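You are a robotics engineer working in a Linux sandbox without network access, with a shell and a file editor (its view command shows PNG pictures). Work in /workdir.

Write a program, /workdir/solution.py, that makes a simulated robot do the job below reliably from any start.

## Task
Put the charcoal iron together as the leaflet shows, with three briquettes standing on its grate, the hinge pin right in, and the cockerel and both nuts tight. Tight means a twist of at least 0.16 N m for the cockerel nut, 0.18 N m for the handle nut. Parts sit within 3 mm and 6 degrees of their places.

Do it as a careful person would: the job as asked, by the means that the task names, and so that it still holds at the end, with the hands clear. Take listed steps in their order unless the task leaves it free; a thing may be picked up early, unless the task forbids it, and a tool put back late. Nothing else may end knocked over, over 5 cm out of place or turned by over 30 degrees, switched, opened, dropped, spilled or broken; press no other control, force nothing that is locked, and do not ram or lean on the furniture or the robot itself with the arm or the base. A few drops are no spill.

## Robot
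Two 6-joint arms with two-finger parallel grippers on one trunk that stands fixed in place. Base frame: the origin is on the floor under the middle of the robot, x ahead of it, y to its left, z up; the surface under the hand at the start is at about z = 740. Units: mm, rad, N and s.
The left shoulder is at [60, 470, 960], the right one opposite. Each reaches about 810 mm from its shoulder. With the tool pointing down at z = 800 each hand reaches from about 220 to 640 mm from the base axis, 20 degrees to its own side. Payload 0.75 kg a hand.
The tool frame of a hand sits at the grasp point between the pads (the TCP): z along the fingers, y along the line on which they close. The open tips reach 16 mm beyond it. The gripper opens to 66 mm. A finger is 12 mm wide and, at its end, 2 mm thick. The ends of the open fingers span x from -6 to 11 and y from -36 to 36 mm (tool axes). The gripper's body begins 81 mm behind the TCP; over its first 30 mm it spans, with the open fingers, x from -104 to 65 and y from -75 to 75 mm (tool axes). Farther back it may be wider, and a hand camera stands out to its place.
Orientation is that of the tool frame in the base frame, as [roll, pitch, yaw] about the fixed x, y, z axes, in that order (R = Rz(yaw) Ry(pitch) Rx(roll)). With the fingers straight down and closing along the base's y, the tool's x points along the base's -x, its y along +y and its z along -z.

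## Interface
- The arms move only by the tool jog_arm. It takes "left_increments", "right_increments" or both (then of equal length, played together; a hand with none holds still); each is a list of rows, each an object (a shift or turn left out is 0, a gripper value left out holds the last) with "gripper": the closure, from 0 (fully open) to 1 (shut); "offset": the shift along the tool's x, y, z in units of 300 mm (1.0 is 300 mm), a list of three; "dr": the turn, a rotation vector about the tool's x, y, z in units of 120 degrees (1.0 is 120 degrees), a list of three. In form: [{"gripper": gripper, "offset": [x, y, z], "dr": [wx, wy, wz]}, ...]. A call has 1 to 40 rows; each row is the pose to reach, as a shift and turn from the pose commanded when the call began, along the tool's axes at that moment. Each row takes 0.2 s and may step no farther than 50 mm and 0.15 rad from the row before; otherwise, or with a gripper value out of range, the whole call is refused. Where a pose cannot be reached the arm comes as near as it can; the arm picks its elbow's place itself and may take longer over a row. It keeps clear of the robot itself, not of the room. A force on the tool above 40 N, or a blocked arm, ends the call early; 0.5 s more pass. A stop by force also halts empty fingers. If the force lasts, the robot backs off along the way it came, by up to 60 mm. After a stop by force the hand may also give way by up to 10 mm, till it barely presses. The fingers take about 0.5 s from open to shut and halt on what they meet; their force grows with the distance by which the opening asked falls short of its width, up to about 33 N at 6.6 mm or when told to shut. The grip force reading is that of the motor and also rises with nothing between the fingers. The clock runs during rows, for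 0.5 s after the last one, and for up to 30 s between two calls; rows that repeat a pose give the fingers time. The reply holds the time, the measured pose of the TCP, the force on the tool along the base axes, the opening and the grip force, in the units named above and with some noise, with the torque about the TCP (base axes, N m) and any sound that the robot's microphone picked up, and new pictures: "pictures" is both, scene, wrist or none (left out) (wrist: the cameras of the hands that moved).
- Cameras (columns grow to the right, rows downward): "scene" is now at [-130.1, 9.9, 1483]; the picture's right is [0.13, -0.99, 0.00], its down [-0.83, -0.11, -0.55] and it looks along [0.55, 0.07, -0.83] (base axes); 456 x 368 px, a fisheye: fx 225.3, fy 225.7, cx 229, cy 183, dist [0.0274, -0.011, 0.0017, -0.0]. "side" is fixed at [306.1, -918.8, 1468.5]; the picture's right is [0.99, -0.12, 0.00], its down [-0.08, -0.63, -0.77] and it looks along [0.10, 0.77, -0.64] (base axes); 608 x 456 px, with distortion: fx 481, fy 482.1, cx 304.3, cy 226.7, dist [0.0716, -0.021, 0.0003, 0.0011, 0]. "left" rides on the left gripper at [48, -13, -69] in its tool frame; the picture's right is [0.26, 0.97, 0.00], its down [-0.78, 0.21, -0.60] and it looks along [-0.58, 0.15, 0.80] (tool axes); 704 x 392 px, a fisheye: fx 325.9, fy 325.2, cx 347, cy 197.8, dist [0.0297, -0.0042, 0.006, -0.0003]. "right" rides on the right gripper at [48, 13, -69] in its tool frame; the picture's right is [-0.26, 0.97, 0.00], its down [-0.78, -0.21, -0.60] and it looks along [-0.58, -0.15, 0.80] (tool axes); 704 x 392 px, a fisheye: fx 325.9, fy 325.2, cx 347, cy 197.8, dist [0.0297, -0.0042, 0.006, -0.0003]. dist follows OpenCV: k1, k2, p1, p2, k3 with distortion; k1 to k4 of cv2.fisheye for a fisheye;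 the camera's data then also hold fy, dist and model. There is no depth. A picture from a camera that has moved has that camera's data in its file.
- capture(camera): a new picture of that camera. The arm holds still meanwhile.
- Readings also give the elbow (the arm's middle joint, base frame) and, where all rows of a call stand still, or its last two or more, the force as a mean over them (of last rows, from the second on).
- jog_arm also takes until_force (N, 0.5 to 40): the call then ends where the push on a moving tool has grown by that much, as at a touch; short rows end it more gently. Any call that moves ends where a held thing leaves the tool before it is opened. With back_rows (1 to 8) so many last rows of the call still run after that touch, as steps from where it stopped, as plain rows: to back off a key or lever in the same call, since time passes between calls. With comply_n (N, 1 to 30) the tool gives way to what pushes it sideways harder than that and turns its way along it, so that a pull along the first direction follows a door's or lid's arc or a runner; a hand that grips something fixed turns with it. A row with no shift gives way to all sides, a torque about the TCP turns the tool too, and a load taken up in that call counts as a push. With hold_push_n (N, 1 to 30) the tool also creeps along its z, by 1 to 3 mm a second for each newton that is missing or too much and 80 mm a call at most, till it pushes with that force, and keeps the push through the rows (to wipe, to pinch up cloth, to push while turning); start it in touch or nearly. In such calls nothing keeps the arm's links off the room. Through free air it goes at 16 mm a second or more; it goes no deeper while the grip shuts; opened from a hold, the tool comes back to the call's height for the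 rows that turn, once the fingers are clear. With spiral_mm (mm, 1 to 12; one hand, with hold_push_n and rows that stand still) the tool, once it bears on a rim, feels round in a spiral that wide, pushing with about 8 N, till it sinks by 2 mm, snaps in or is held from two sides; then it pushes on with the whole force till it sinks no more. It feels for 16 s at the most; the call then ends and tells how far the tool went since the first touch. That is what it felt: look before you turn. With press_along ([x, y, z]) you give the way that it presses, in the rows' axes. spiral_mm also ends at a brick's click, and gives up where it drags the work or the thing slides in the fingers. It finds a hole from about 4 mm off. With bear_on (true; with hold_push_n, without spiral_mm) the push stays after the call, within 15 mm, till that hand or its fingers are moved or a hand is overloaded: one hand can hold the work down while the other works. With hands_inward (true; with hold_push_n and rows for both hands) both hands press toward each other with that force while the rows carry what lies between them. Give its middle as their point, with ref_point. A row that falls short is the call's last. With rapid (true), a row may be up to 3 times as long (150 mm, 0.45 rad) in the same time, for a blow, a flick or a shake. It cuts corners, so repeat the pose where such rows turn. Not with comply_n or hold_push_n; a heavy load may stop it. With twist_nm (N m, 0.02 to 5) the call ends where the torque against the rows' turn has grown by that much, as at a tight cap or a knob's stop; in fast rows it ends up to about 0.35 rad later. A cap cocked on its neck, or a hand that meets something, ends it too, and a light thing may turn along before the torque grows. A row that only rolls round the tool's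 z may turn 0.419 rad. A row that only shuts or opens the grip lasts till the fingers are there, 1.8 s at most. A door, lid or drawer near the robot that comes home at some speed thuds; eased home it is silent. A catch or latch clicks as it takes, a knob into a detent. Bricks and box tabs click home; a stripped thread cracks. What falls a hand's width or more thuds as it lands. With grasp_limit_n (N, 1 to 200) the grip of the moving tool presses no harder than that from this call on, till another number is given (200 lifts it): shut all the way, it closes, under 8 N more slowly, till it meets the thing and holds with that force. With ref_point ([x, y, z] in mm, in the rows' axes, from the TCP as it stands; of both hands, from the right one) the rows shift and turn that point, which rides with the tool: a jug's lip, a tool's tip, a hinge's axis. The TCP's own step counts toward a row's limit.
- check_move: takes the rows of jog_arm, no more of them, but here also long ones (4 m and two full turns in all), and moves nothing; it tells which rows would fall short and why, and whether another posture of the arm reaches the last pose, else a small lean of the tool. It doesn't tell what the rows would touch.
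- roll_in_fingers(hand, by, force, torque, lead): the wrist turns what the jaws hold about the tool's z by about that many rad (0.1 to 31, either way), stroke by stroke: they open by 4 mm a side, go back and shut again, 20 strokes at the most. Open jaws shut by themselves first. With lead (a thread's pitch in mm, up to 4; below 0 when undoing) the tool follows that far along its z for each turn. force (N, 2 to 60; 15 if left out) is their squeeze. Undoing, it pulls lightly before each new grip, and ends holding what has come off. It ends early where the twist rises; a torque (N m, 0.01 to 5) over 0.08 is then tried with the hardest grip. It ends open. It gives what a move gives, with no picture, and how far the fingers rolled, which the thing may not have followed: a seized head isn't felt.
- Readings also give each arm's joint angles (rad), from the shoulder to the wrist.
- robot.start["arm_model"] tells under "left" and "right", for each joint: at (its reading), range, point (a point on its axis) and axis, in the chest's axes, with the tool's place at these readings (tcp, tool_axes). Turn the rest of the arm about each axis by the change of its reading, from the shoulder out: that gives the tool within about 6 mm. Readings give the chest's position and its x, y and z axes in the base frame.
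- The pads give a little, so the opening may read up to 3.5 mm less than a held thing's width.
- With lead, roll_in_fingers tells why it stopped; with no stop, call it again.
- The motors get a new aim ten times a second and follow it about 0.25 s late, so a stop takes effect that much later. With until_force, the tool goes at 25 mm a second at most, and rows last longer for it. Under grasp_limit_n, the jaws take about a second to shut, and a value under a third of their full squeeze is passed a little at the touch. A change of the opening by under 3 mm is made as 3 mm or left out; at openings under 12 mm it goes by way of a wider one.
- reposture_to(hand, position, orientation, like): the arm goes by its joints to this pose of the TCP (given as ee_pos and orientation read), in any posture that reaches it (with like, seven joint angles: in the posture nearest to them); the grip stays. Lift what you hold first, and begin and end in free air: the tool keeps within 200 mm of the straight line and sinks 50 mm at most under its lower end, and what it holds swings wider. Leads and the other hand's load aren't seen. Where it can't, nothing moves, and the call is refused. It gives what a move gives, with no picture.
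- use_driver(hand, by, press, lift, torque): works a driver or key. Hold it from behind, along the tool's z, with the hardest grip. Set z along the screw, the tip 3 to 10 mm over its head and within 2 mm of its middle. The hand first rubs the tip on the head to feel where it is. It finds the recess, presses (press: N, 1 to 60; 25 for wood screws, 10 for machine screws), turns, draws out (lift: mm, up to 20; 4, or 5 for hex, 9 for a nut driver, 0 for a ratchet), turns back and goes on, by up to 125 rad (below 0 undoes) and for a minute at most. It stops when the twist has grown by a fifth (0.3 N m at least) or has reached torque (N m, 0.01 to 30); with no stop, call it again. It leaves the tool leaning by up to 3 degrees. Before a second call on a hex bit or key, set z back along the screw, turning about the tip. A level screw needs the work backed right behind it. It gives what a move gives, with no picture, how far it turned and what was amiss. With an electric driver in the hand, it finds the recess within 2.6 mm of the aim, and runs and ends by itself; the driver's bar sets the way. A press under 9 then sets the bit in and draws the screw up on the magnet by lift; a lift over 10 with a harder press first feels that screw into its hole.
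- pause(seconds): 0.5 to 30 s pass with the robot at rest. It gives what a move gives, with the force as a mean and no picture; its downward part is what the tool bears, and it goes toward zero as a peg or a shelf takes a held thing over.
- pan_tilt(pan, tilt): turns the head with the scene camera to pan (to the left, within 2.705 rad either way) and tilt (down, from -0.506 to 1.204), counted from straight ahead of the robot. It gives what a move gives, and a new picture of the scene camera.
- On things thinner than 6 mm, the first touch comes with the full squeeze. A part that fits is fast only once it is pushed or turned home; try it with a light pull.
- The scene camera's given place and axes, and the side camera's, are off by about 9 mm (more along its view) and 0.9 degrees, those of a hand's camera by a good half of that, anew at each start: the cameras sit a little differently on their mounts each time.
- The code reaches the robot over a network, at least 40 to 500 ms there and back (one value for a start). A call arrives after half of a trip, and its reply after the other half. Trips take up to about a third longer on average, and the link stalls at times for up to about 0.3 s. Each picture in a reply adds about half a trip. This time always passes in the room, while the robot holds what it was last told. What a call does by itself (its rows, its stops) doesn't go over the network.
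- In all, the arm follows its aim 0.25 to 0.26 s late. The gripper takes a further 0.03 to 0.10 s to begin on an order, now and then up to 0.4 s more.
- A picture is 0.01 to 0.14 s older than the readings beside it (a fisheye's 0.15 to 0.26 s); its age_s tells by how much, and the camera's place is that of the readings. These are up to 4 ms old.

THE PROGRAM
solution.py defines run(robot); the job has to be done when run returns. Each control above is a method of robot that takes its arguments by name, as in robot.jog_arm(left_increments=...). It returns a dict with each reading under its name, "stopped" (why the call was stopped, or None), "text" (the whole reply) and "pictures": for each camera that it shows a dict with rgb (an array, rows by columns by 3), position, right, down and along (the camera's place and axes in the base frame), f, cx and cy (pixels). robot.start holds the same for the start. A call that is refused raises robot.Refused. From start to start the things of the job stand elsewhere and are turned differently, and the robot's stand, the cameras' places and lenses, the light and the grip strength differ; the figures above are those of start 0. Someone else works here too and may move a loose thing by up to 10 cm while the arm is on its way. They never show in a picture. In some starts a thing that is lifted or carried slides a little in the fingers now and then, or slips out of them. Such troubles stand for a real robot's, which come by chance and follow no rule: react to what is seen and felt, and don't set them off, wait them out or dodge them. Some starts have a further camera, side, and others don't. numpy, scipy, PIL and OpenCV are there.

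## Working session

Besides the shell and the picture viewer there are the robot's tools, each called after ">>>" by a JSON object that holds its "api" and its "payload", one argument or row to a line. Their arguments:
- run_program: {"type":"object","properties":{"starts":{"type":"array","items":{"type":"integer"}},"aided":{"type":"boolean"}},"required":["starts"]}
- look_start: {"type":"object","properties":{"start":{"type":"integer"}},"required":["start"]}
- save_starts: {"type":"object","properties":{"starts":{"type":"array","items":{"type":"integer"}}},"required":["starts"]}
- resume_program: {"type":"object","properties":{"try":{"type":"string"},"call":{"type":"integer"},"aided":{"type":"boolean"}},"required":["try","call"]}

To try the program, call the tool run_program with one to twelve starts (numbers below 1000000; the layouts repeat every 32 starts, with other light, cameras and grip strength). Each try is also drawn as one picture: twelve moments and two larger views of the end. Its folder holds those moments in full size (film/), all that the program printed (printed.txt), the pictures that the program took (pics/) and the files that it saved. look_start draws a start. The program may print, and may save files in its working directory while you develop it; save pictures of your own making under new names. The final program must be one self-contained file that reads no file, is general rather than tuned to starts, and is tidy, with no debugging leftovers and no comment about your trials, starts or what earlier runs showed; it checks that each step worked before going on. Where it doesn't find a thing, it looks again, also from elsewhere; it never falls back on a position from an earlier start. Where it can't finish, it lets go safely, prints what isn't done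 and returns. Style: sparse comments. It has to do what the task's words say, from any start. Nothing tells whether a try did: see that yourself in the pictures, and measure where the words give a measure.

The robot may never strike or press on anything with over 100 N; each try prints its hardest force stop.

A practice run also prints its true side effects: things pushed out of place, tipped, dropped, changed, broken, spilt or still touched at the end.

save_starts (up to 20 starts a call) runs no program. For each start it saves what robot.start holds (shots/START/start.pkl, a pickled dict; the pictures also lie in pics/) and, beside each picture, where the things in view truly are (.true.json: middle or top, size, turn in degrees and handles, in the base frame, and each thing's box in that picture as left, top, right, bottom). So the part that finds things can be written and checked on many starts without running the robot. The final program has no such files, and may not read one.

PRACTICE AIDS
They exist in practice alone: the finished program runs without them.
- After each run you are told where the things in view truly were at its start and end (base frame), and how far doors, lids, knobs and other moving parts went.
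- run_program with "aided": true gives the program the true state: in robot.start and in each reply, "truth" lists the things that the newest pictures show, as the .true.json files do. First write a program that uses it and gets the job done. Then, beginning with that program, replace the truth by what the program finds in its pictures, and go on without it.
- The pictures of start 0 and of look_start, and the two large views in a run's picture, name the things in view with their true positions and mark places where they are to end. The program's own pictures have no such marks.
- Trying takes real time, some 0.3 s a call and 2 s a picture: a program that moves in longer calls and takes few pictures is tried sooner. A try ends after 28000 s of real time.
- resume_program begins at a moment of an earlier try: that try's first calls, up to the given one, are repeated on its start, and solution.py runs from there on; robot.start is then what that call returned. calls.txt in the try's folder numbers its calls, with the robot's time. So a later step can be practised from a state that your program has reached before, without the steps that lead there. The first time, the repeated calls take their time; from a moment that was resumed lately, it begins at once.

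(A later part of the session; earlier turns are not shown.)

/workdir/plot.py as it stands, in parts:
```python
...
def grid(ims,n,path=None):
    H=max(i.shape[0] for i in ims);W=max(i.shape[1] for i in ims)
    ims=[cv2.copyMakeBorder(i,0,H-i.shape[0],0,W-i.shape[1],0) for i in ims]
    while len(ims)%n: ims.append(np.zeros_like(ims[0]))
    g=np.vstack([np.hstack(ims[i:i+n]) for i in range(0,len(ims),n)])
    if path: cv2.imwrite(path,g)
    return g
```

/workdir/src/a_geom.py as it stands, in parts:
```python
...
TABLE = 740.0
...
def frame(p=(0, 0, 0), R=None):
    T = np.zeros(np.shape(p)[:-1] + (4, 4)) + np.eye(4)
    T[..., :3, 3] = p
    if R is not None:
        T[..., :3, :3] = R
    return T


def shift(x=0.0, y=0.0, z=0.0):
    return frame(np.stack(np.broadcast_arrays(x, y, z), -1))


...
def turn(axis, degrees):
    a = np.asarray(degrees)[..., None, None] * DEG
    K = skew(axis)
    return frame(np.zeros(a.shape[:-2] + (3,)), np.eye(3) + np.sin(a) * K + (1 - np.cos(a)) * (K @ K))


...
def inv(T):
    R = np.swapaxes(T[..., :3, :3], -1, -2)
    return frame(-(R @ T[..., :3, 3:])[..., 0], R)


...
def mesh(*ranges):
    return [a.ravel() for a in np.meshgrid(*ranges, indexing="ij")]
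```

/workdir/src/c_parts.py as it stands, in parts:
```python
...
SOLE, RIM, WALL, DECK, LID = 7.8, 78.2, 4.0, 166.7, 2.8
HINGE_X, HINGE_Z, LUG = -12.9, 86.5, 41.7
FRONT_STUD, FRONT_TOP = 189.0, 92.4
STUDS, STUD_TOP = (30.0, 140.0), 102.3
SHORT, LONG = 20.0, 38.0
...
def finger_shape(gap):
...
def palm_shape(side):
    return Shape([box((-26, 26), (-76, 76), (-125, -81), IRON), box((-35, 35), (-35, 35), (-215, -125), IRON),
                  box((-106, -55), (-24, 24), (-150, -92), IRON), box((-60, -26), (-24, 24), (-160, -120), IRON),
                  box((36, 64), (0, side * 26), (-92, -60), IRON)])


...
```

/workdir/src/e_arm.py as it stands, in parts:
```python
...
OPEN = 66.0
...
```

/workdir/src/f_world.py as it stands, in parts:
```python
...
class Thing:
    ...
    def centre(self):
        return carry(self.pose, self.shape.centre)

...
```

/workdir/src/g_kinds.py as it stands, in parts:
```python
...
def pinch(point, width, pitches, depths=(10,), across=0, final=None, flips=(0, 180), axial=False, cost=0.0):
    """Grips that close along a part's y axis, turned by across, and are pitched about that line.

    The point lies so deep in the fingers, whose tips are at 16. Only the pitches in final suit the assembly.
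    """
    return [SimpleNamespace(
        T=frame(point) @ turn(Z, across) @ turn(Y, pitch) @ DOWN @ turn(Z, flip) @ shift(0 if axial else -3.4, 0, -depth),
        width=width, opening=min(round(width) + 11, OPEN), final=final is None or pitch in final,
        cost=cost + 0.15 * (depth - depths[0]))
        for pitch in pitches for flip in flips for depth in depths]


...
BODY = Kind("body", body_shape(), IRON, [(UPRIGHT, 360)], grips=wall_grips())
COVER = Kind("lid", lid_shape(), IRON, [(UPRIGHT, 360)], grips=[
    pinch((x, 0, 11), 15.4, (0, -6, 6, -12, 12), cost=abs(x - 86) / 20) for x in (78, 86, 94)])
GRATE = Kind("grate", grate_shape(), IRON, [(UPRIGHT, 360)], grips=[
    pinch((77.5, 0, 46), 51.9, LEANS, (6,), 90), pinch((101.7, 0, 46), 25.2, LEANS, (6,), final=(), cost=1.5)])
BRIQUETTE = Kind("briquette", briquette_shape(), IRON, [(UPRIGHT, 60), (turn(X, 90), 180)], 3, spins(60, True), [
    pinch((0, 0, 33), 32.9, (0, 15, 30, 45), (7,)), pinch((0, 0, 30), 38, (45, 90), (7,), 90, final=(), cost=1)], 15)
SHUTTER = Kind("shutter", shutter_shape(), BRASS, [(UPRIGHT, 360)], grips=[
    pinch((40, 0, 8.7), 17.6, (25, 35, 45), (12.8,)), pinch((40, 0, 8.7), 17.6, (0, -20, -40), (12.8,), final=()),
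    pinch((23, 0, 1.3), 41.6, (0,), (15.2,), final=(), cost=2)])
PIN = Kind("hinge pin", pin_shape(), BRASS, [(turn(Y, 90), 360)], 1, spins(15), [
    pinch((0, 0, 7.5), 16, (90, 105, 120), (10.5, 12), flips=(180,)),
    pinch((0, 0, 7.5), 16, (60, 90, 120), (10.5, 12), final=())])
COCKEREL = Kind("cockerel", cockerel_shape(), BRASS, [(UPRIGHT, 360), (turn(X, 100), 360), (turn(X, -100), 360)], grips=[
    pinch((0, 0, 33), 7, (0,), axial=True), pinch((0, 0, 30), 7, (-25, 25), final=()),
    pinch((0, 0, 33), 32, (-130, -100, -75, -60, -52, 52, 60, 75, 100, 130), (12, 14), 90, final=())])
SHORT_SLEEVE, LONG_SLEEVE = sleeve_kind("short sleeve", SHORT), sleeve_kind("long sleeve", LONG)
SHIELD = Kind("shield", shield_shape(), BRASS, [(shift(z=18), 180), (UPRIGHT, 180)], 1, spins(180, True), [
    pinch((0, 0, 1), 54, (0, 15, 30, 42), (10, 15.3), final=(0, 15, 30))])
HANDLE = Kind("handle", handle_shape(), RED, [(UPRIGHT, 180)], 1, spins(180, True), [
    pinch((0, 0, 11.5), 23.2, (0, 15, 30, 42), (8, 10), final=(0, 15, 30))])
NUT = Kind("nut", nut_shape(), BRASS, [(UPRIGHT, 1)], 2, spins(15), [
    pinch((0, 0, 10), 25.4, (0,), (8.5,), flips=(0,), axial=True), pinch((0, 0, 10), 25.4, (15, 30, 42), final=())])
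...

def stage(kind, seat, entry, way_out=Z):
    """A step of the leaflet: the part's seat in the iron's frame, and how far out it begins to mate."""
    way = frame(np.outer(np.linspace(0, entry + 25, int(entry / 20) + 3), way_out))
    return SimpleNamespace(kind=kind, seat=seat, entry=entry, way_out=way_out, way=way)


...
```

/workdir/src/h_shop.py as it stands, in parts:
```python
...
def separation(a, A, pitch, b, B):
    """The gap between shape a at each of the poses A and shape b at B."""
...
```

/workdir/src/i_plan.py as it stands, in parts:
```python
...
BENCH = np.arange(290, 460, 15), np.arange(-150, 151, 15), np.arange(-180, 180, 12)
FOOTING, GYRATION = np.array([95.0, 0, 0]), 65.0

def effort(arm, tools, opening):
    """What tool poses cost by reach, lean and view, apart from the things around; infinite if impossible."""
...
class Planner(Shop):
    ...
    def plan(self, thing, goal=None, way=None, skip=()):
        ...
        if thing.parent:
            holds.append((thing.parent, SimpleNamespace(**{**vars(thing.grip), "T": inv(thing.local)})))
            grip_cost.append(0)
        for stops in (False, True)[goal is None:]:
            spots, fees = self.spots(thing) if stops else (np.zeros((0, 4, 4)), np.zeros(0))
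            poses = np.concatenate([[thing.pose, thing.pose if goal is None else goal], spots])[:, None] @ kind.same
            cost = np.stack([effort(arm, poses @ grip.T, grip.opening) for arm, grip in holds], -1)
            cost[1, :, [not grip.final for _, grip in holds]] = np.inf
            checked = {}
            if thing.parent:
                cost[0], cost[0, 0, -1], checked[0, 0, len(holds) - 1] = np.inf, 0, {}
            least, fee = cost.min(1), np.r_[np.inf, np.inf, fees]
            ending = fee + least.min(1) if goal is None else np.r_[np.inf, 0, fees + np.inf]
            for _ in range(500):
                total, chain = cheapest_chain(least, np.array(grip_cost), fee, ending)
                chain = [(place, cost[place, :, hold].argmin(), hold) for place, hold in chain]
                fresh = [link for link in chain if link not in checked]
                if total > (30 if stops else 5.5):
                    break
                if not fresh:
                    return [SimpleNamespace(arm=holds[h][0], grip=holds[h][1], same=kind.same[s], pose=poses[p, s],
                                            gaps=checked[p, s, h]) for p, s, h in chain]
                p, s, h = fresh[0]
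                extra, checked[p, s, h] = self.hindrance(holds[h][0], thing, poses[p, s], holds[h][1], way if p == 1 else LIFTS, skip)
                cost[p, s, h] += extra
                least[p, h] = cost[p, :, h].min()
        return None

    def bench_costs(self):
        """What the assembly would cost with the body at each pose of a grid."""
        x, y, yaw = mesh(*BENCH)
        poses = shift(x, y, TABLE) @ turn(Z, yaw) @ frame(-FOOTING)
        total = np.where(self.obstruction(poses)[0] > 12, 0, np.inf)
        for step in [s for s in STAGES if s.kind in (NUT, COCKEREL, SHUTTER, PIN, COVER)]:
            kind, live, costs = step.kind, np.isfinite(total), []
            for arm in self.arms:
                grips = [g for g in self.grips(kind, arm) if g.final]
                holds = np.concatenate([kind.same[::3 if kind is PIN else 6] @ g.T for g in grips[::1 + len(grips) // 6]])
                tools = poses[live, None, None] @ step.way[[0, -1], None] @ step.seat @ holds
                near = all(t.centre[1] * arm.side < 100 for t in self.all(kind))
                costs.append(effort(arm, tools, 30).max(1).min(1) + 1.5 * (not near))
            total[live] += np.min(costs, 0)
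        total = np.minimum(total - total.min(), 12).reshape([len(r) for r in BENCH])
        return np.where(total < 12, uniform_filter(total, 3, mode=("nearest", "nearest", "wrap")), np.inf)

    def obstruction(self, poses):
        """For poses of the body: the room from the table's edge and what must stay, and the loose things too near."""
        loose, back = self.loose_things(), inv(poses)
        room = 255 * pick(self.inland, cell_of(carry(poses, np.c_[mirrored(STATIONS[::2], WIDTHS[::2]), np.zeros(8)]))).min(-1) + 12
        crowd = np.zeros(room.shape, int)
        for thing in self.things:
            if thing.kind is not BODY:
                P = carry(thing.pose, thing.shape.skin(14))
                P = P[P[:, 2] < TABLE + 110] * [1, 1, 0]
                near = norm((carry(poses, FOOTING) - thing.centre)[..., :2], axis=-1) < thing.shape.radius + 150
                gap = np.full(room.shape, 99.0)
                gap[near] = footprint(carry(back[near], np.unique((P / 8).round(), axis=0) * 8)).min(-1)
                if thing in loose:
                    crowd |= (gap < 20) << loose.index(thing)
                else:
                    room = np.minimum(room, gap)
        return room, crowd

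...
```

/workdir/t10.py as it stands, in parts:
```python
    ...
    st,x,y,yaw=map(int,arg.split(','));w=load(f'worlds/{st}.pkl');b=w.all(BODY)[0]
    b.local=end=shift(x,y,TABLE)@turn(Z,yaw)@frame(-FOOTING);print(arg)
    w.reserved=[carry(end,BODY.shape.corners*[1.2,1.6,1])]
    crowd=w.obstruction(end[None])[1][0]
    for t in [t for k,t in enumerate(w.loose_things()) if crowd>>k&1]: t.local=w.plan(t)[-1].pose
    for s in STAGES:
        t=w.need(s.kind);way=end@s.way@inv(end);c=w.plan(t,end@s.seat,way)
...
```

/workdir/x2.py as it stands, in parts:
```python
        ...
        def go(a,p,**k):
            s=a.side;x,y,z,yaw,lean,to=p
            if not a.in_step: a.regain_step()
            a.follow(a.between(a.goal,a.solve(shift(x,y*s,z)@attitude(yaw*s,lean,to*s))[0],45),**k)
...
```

```bash
cd /workdir; python - <<'E'
s=open('t10.py').read()
s=s.replace("b.local=end=shift","end=shift").replace("    for s in STAGES:","    b.local=end\n    for s in STAGES:")
open('t10.py','w').write(s)
E
export OMP_NUM_THREADS=1; python t10.py 1,387,40,34 18,319,-70,100 23,320,-75,96 5,377,36,-115 2,335,-15,84
```

```text
1,387,40,34
      shutter pick [ 553. -105.  746.] {('r', 'ok'): 3, ('r', 'handle'): 1}
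      shutter goal [ 553. -105.  746.] {('l', 'body'): 1, ('r', 'body'): 1}
      cockerel pick [ 293. -258.  750.] {('r', 'ok'): 13, ('r', 'plat'): 2, ('r', 'board'): 3}
      cockerel goal [ 293. -258.  750.] {('l', 'lid'): 1, ('l', 'ok'): 1}
      short sleeve pick [ 290. -405.  750.] {('r', 'ok'): 138, ('r', 'plat'): 5, ('r', 'board'): 12, ('r', 'long sleeve'): 2, ('r', 'nut'): 4, ('r', 'reach'): 4}
      short sleeve goal [ 290. -405.  750.] {('l', 'lid'): 30, ('l', 'cockerel'): 34, ('l', 'ok'): 10, ('l', 'reach'): 11, ('r', 'reach'): 1}
18,319,-70,100
      briquette pick [627.  69. 762.] {('l', 'ok'): 5}
      briquette goal [627.  69. 762.] {('l', 'body'): 28, ('l', 'grate'): 2, ('l', 'reach'): 1, ('r', 'body'): 24, ('r', 'grate'): 10, ('r', 'ok'): 4, ('r', 'shutter'): 1}
23,320,-75,96
5,377,36,-115
      shutter pick [ 277. -102.  747.] {('r', 'ok'): 3, ('r', 'body'): 5}
      shutter goal [ 277. -102.  747.] {('l', 'grate'): 4, ('l', 'body'): 1}
      briquette pick [703. 330. 762.] {('l', 'ok'): 5}
      briquette goal [703. 330. 762.] {('l', 'ok'): 8, ('l', 'grate'): 14, ('l', 'reach'): 3, ('l', 'body'): 5, ('l', 'briquette'): 2, ('l', 'shutter'): 1, ('r', 'ok'): 2, ('r', 'reach'): 2, ('r', 'grate'): 5, ('r', 'body'): 2, ('r', 'briquette'): 5}
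      hinge pin pick [ 422. -317.  758.] {('r', 'board'): 54, ('r', 'ok'): 24}
      hinge pin goal [ 422. -317.  758.] {('l', 'body'): 5, ('l', 'lid'): 13, ('l', 'ok'): 10}
2,335,-15,84
      briquette pick [701. 301. 762.] {('l', 'ok'): 7, ('l', 'briquette'): 1}
      briquette goal [701. 301. 762.] {('l', 'ok'): 6, ('l', 'grate'): 20, ('l', 'body'): 4, ('l', 'briquette'): 2, ('r', 'ok'): 8, ('r', 'grate'): 23, ('r', 'briquette'): 2, ('r', 'body'): 4, ('r', 'shutter'): 1}
      cockerel pick [ 279. -376.  748.] {('r', 'ok'): 6}
      cockerel goal [ 279. -376.  748.] {('l', 'lid'): 1, ('l', 'ok'): 1}
      nut pick [ 657. -442.  747.] {('r', 'ok'): 55, ('r', 'stand'): 2, ('r', None): 1}
      nut goal [ 657. -442.  747.] {('l', 'ok'): 23, ('r', 'reach'): 23}
[('body', 154, 131, 131), ('lid', 30, 3, 3), ('grate', 28, 28, 14), ('shield', 16, 16, 12), ('briquette', 12, 12, 8), ('handle', 16, 16, 12), ('hinge pin', 18, 18, 6), ('cockerel', 46, 46, 2), ('shutter', 14, 14, 6), ('nut', 7, 7, 1), ('short sleeve', 14, 14, 4), ('long sleeve', 14, 14, 4)]
```

```bash
cd /workdir; cat > t11.py <<'E'
exec(open('/workdir/lib.py').read())
def gp(g,T,obs,side=1):
    return [min(separation(sh,T,3,s,P).min() for s,P in obs) for sh in (finger_shape(round(g.opening)),palm_shape(side))]
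if __name__=='__main__':
  print('lid')
  for x in (74,78,82,86,90,94,98):
    print(x,[ (p,f,round(float(gp(g,g.T[None],[(COVER.shape,np.eye(4))])[1]),1)) for p in(-16,-12,-8,-4,0,4,8,12,16) for f in(0,180) for g in pinch((x,0,11),15.4,(p,),flips=(f,)) if gp(g,g.T[None],[(COVER.shape,np.eye(4))])[1]>1])
  obs=[(BODY.shape,np.eye(4))]
  for s in STAGES:
    out=[]
    for i,g in enumerate(s.kind.grips):
        if not g.final: continue
        r=[gp(g,s.way@s.seat@S@g.T,obs) for S in s.kind.same[::1 if len(s.kind.same)<13 else 2] if (s.seat@S@g.T)[2,2]<-.3]
        if r: out.append(f"{i}:"+'/'.join('%.0f'%v for v in max(r,key=min))+f"({sum(min(a,b-3)>1.5 for a,b in r)}/{len(r)})")
    print(s.kind.name,' '.join(out));obs.append((s.kind.shape,s.seat))
E
python t11.py
```

```text
lid
74 [(-4, 180, 5.0), (0, 180, 2.6), (16, 0, 2.5)]
78 [(-8, 180, 2.3), (-4, 180, 3.8), (16, 0, 2.0)]
82 [(-8, 180, 5.1), (12, 0, 4.7)]
86 [(-12, 180, 3.1), (-8, 180, 1.2), (8, 0, 3.2), (12, 0, 1.7)]
90 [(-12, 180, 2.7), (4, 0, 1.9), (8, 0, 4.2)]
94 [(-16, 180, 3.9), (4, 0, 5.8)]
98 [(0, 0, 4.6), (4, 0, 3.1)]
shutter 0:4/45(1/1) 1:4/34(1/1) 2:4/40(1/1) 3:4/31(1/1) 4:1/37(0/1) 5:3/37(1/1)
grate 0:16/25(1/1) 1:16/25(1/1) 2:15/16(1/1) 3:10/17(1/1) 4:10/17(1/1) 5:15/16(1/1) 6:6/14(1/1) 7:2/18(1/1) 8:2/18(1/1) 9:6/14(1/1) 10:-1/12(0/1) 11:-5/17(0/1) 12:-5/17(0/1) 13:-1/13(0/1)
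briquette 0:1/22(0/6) 1:1/22(0/6) 2:3/18(1/6) 3:2/16(1/6) 4:2/6(1/6) 5:3/14(1/6) 6:-2/11(0/6) 7:-2/3(0/6)
briquette 0:7/22(2/6) 1:7/22(2/6) 2:5/19(2/6) 3:6/8(2/6) 4:0/10(0/6) 5:2/1(0/6) 6:-4/-3(0/6) 7:-3/2(0/6)
briquette 0:4/22(2/6) 1:4/22(2/6) 2:5/22(1/6) 3:5/16(1/6) 4:2/2(0/6) 5:4/12(1/6) 6:-5/8(0/6) 7:-5/8(0/6)
lid 0:16/45(1/1) 1:16/45(1/1) 2:16/26(1/1) 3:16/41(1/1) 4:16/41(1/1) 5:16/26(1/1) 6:16/26(1/1) 7:16/36(1/1) 8:16/36(1/1) 9:16/26(1/1) 10:16/45(1/1) 11:16/45(1/1) 12:16/26(1/1) 13:16/41(1/1) 14:16/41(1/1) 15:16/26(1/1) 16:16/26(1/1) 17:16/36(1/1) 18:16/36(1/1) 19:16/26(1/1) 20:16/45(1/1) 21:16/45(1/1) 22:16/26(1/1) 23:16/41(1/1) 24:16/41(1/1) 25:16/26(1/1) 26:16/26(1/1) 27:16/36(1/1) 28:16/36(1/1) 29:16/26(1/1)
hinge pin 0:2/28(1/5) 1:2/30(2/5) 2:2/29(2/5) 3:2/30(3/5) 4:2/26(3/5) 5:2/26(3/5)
cockerel 0:16/4(0/1) 1:16/17(1/1)
short sleeve 0:5/2(0/12) 1:5/2(0/12) 2:4/4(0/12) 3:4/4(0/12)
short sleeve 0:5/2(0/12) 1:5/2(0/12) 2:4/4(0/12) 3:4/4(0/12)
shield 0:15/-3(0/2) 1:16/-3(0/2) 2:15/-3(0/2) 3:16/-3(0/2) 4:14/2(0/2) 5:16/6(2/2) 6:14/-3(0/2) 7:16/-2(0/2) 8:13/-6(0/2) 9:16/-1(0/2) 10:13/-6(0/2) 11:16/-1(0/2)
long sleeve 0:10/21(12/12) 1:10/22(12/12) 2:10/22(12/12) 3:10/16(12/12)
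long sleeve 0:10/21(12/12) 1:10/21(12/12) 2:10/22(12/12) 3:10/16(12/12)
handle 0:16/39(2/2) 1:16/41(2/2) 2:16/39(2/2) 3:16/41(2/2) 4:16/26(2/2) 5:16/28(2/2) 6:16/22(2/2) 7:16/24(2/2) 8:16/16(2/2) 9:16/16(2/2) 10:16/11(2/2) 11:16/13(2/2)
nut 0:7/38(12/12)
nut 0:7/38(12/12)
```

```bash
cd /workdir; python - <<'E'
s=open('src/g_kinds.py').read()
s=s.replace('''    pinch((x, 0, 11), 15.4, (0, -6, 6, -12, 12), cost=abs(x - 86) / 20) for x in (78, 86, 94)])''',
'''    pinch((x, 0, 11), 15.4, [pitch], flips=[flip], cost=(x - 74) / 20)
    for x, pitch, flip in ((74, -4, 180), (82, -8, 180), (82, 12, 0), (90, 8, 0))])''')
s=s.replace("pinch((0, 0, 33), 32.9, (0, 15, 30, 45), (7,))","pinch((0, 0, 36), 32.9, (0, 15, 30, 45), (8,))")
s=s.replace("opening=min(round(width) + 11, OPEN)","opening=min(round(width) + 10, OPEN)")
s=s.replace("(0, 15, 30, 42), (10, 15.3), final=(0, 15, 30))","(0, 15, 30, 42), (11, 15.3), final=(0, 15, 30))")
a=s.index("def stage(")
s=s[:a]+'''def stage(kind, seat, entry, way_out=Z, drop=0.0):
    """A step of the leaflet: the part's seat in the iron's frame, how far out it begins to mate, where it is let go."""
    way = frame(np.outer(np.linspace(drop, entry + 25, int(entry / 20) + 3), way_out))
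    return SimpleNamespace(kind=kind, seat=seat, entry=entry, way_out=way_out, way=way, drop=drop)


def on_studs(kind, height, xs=STUDS, drop=0.0):
    return [stage(kind, shift(x, 0, RIM + height), STUD_TOP - height, drop=drop) for x in xs]


STAGES = [stage(SHUTTER, shift(-0.4, 0, 16.5) @ turn(Y, -90), 30),
          stage(GRATE, shift(5.3, 0, SOLE), RIM - SOLE),
          *(stage(BRIQUETTE, shift(x, 0, SOLE + 9.5), RIM - SOLE - 9.5) for x in (131.7, 82.8, 34)),
          stage(COVER, shift(z=RIM), 17),
          stage(PIN, shift(HINGE_X, -LUG - 16, HINGE_Z) @ turn(X, -90), 88, -Y),
          stage(COCKEREL, shift(FRONT_STUD, 0, RIM + LID), FRONT_TOP - RIM - LID),
          *on_studs(SHORT_SLEEVE, LID, drop=6), *on_studs(SHIELD, LID + SHORT, [np.mean(STUDS)], 10),
          *on_studs(LONG_SLEEVE, LID + SHORT + 2), *on_studs(HANDLE, LID + SHORT + 2 + LONG, [np.mean(STUDS)]),
          *on_studs(NUT, LID + SHORT + 2 + LONG + 23)]
'''
open('src/g_kinds.py','w').write(s)

s=open('src/i_plan.py').read()
s=s.replace('''            checked = {}
            if thing.parent:
                cost[0], cost[0, 0, -1], checked''','''            cost, checked = cost + UNCHECKED, {}
            if thing.parent:
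                cost[0], cost[0, 0, -1], checked''')
s=s.replace("cost[p, s, h] += extra\n","cost[p, s, h] += extra - UNCHECKED\n")
s=s.replace("total > (30 if stops else 5.5)","total > (30 if stops else 6.5)")
s=s.replace("FOOTING, GYRATION","UNCHECKED = 0.7\nFOOTING, GYRATION",1)
a=s.index("    def bench_costs");b=s.index("    def obstruction")
s=s[:a]+'''    def bench_costs(self):
        """What the assembly would cost with the body at each pose of a grid."""
        x, y, yaw = mesh(*BENCH)
        poses = shift(x, y, TABLE) @ turn(Z, yaw) @ frame(-FOOTING)
        total = np.where(self.obstruction(poses)[0] > 12, 0, np.inf)
        for n, step in enumerate(STAGES):
            kind, live, costs = step.kind, np.isfinite(total), []
            built = [(BODY.shape, np.eye(4))] + [(s.kind.shape, s.seat) for s in STAGES[:n]]
            for arm in self.arms:
                grips = [g.T for g in self.grips(kind, arm) if g.final]
                holds = (step.seat @ kind.same[::1 + len(kind.same) // 20, None] @ grips).reshape(-1, 4, 4)
                holds = step.way[0] @ holds[holds[:, 2, 2] < (-0.9 if kind in (SHORT_SLEEVE, LONG_SLEEVE) else -0.3)]
                hand = finger_shape(kind.grips[0].opening), palm_shape(arm.side)
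                holds = holds[np.min([separation(part, holds, 8, *other) for part in hand for other in built], 0) > 2]
                holds = np.stack([holds, step.way[-1] @ inv(step.way[0]) @ holds])[:, ::1 + len(holds) // 14]
                far = np.mean([t.centre[1] * arm.side > 100 for t in self.all(kind)] or 0)
                costs.append(effort(arm, poses[live, None, None] @ holds, 30).max(1).min(1) + 2 * far)
            total[live] += np.min(costs, 0)
        total = np.minimum(total - total.min(), 25).reshape([len(r) for r in BENCH])
        return np.where(total < 25, uniform_filter(total, 3, mode=("nearest", "nearest", "wrap")), np.inf)

'''+s[b:]
open('src/i_plan.py','w').write(s)
E
export OMP_NUM_THREADS=1; (python t9.py 1,2,4,5,6,8 x > /tmp/a.txt 2>&1 & python t9.py 9,12,15,18,23,27 x >/tmp/b.txt 2>&1; wait); cat /tmp/a.txt /tmp/b.txt | tail -40; python -c "
import cv2,numpy as np
cv2.imwrite('v/a.png',np.vstack([cv2.imread('v/p1.png'),cv2.imread('v/p9.png')]))"
```

```text
1 2 4s best [380, -15, -96] 8.5 from [506.  66.] 87 end [366.   1.] 71 [('l', [79.0, 51.0], 15, 6, 1.5), ('r', [-9.0, 38.0], 0, 6, 1.4)] ['handle']
     1 clear handle r0 r0; shutter r20 r20 r35 r55 0s; cockerel r49 r52 l0 l0 1s; nut r15 r15 l0 l0 0s
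2 2 4s best [335, 0, -120] 6.0 from [578.  42.] -94 end [402.  -8.] -90 [('l', [109.0, -50.0], 30, 12, 2.0), ('l', [-9.0, -38.0], 0, 1, 1.2)] ['handle', 'long sleeve']
     3 clear handle r0 r0; clear long sleeve l15 l15; shutter r20 r20 l45 l45 0s; hinge pin r1 r0 l0 l30 1s; cockerel r2 r0 r40 r60 r0 r0 0s; short sleeve r15 r15 l0 l0 1s; nut r0 r0 l0 l0 0s; nut r15 r15 r0 r0 0s
4 2 3s best [335, 0, -120] 5.9 from [533. -11.] -95 end [345.  42.] -132 [('r', [114.0, -49.0], 15, 14, 2.0)] ['handle', 'short sleeve']
     4 clear handle l0 l0; clear short sleeve r15 r15; shutter r25 r25 l45 l45 0s; hinge pin r0 r0 l30 l42 1s; cockerel r2 r0 r40 r60 r0 r0 1s; short sleeve r0 r0 l15 l15 1s; long sleeve r15 r15 l15 l15 1s; nut r30 r30 l15 l15 l0 l0 1s
5 1 4s best [335, 30, -120] 5.5 from [521.  20.] -166 end [340.  27.] -120 [('l', [121.0, -48.0], 15, 10, 1.7), ('l', [119.0, -48.0], 0, 4, 1.4)] ['handle', 'shutter']
     3 clear handle l0 l0; clear shutter r20 r20; shutter r0 r0 l25 l66 0s; briquette l30 l30 l0 l1 0s; hinge pin r29 r30 l15 l15 1s; cockerel r7 r0 r40 r60 r0 r1 1s; short sleeve r15 r15 l15 l15 1s; long sleeve r15 r15 l15 l15 1s; nut r30 r30 l15 l15 l0 l1 1s
6 1 4s best [410, 75, 36] 9.7 from [540.  21.] -136 end [372.  26.] -113 [('r', [148.0, -41.0], 15, 11, 1.9), ('l', [2.0, 3.0], 0, 4, 1.4)] ['handle']
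     5 clear handle l15 l15; shutter r0 r0 l25 l65 0s; hinge pin NONE 1s; cockerel r49 r52 r0 r0 0s; short sleeve r30 r30 l15 l15 1s; shield NONE 0s; long sleeve r14 r15 l15 l15 1s; long sleeve r45 r45 r0 r0 1s; nut r30 r30 l30 l30 l0 l0 2s
8 1 4s best [335, 45, -120] 2.3 from [392. 236.] -171 end [334.  61.] -116 [('l', [146.0, 42.0], 0, 12, 1.7), ('l', [119.0, -48.0], 0, 3, 1.3)] ['handle']
     6 clear handle r15 r15; shutter l0 l0 l35 l55 0s; hinge pin r29 r30 l15 l15 1s; cockerel r21 r30 r40 r60 r0 r0 3s; short sleeve r15 r15 l15 l15 1s; short sleeve r0 r0 r45 r45 r0 r0 1s; long sleeve l30 l30 l0 l0 1s; nut r30 r30 l0 l0 0s
9 2 4s best [380, 0, -96] 6.5 from [570.  32.] -89 end [353.  76.] -131 [('l', [109.0, -50.0], 30, 16, 2.1)] ['handle', 'short sleeve']
     3 clear handle r15 r15; clear short sleeve r15 r15; shutter NONE 0s; hinge pin r0 r0 l15 l21 1s; cockerel r1 r0 r48 r52 r0 r0 1s; short sleeve r15 r15 l15 l15 1s; nut r30 r30 l15 l15 l0 l0 0s; nut r30 r30 l15 l15 l0 l0 0s
12 1 4s best [380, 0, -96] 5.5 from [523.  20.] 62 end [417.  88.] 37 [('l', [79.0, 51.0], 15, 9, 1.7)] ['handle', 'short sleeve']
     4 clear handle l0 l0; clear short sleeve r15 r15; cockerel NONE 2s; short sleeve r15 r15 l15 l15 1s; shield NONE 0s; long sleeve r0 r0 l15 l15 0s; nut r0 r0 l15 l15 l0 l0 0s; nut r0 r0 l15 l15 l0 l0 0s
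15 1 3s best [350, 60, -132] 2.0 from [485.  93.] 140 end [353.  97.] -128 [('l', [112.0, -49.0], 0, 15, 1.7)] ['handle']
     2 clear handle l0 l0; shutter r0 r0 l45 l45 0s; hinge pin r1 r0 l0 l30 1s; cockerel r48 r52 r0 r0 0s; short sleeve r15 r15 l15 l15 1s; long sleeve r30 r30 l15 l15 0s; nut r0 r0 l0 l0 0s; nut r0 r0 l0 l0 0s
18 2 3s best [410, -90, -36] 6.5 from [470. -93.] 143 end [339. -97.] -125 [('r', [114.0, -49.0], 15, 15, 2.2)] ['handle']
     2 clear handle r0 r0; shutter r1 r0 l25 l65 0s; briquette l45 l45 r15 r15 0s; briquette l45 l45 l30 l30 0s; briquette l15 l15 r15 r15 0s; lid NONE 0s; hinge pin r1 r0 l15 l21 1s; cockerel r9 r0 r48 r52 r0 r0 0s; handle NONE 0s
23 2 4s best [410, -90, -36] 7.0 from [532. -78.] 36 end [ 428. -108.] -39 [('r', [2.0, 3.0], 0, 6, 1.5), ('r', [110.0, -50.0], 15, 7, 1.5)] []
     2 grate l0 l0 r30 r30 0s; briquette l15 l15 r15 r15 0s; lid NONE 0s; cockerel r0 r0 r40 r60 r0 r0 0s; handle NONE 1s; nut r15 r15 r0 r0 0s
27 1 3s best [380, 90, -108] 2.8 from [619.  89.] -89 end [386.  95.] -112 [('l', [68.0, -52.0], 15, 8, 1.7), ('l', [117.0, -49.0], 15, 10, 1.7)] ['handle', 'shutter', 'short sleeve']
     6 clear handle l0 l0; clear shutter l0 l0; clear short sleeve l15 l15; hinge pin r30 r30 l30 l30 l15 l15 1s; cockerel r46 r52 r0 r0 0s; short sleeve r33 r30 l15 l15 1s; shield NONE 0s; long sleeve r43 r45 l15 l15 1s; nut r15 r15 l30 l30 l0 l0 1s; nut r15 r15 l15 l15 l0 l0 1s
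```

View /workdir/v/a.png

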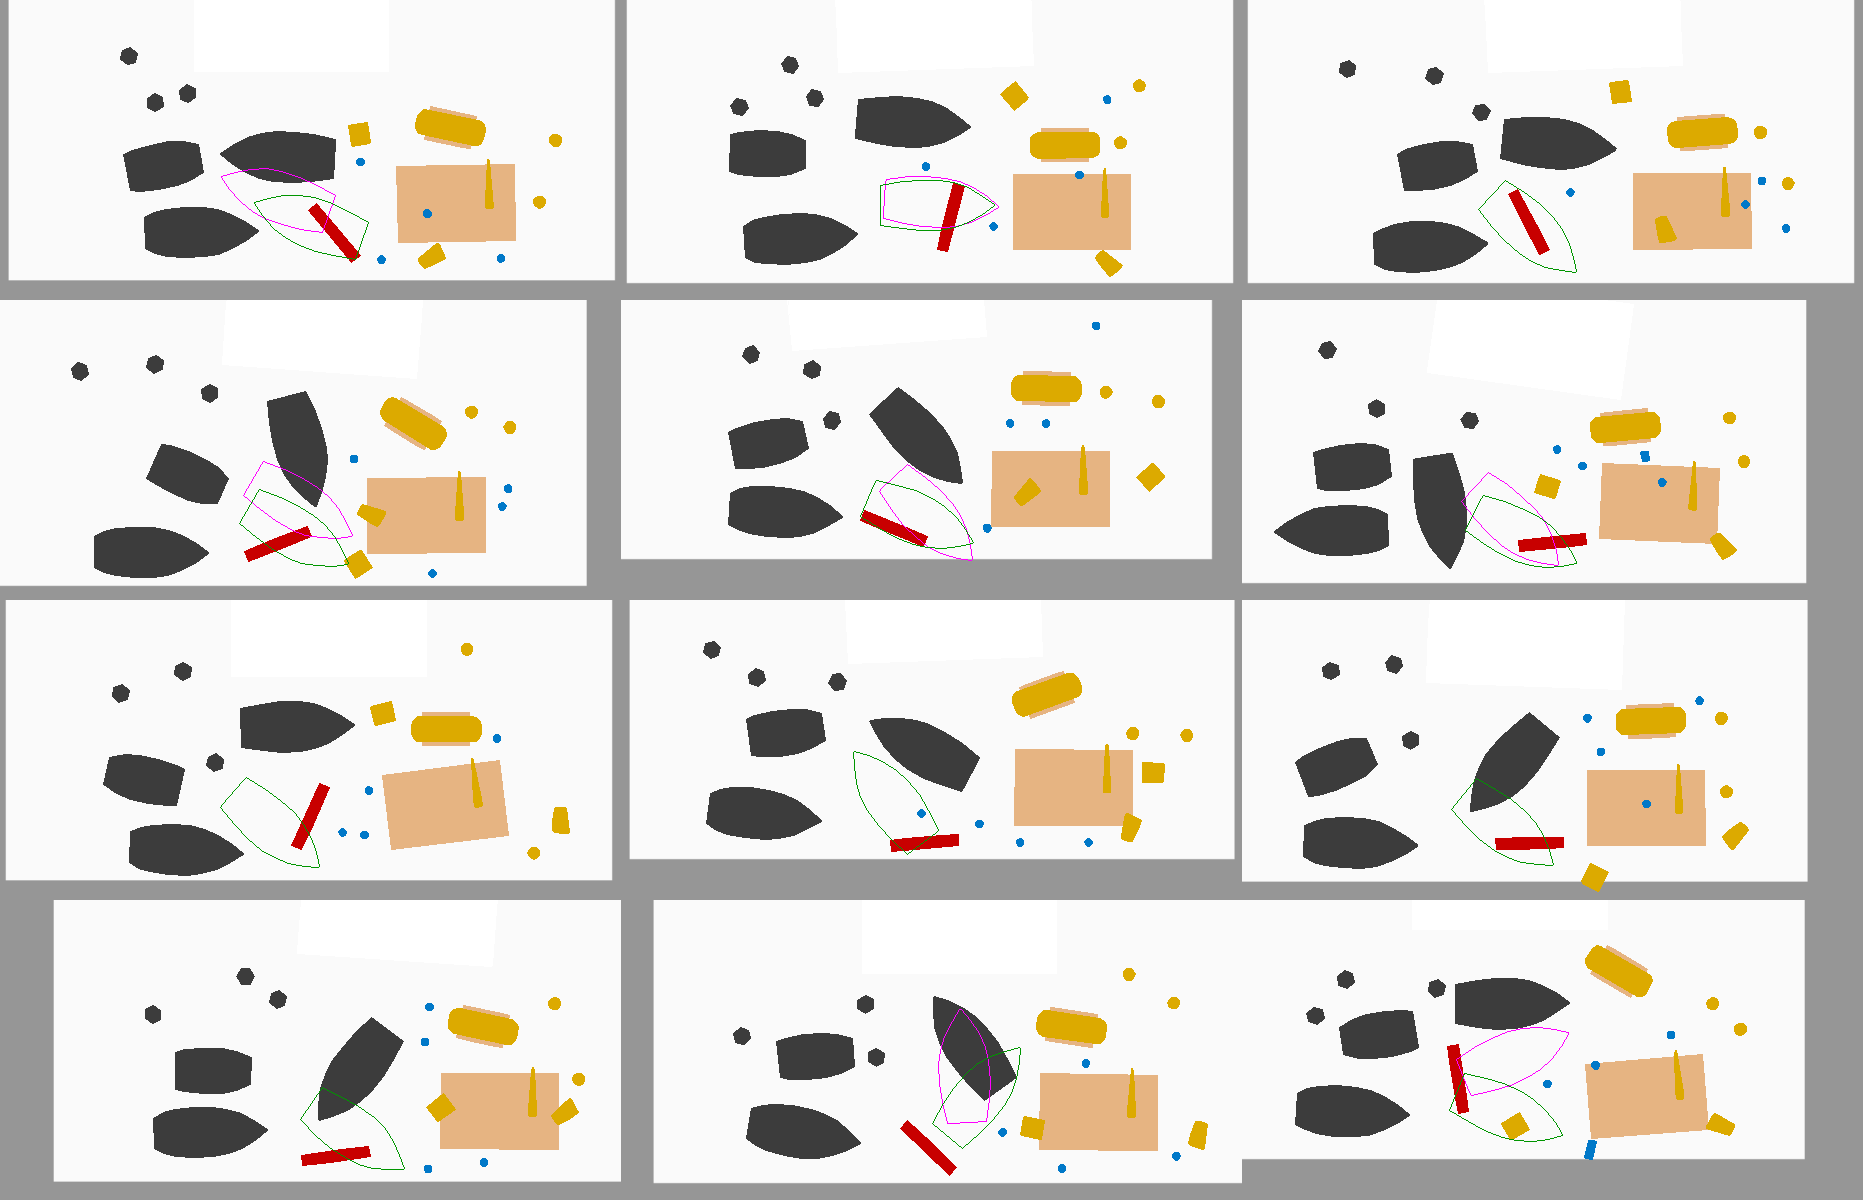

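```bash
cd /workdir && wc -l src/*.py
```

```text
   99 src/a_geom.py
  135 src/b_shape.py
  159 src/c_parts.py
  209 src/d_view.py
  173 src/e_arm.py
  300 src/f_world.py
   91 src/g_kinds.py
  219 src/h_shop.py
  226 src/i_plan.py
 1611 total
```

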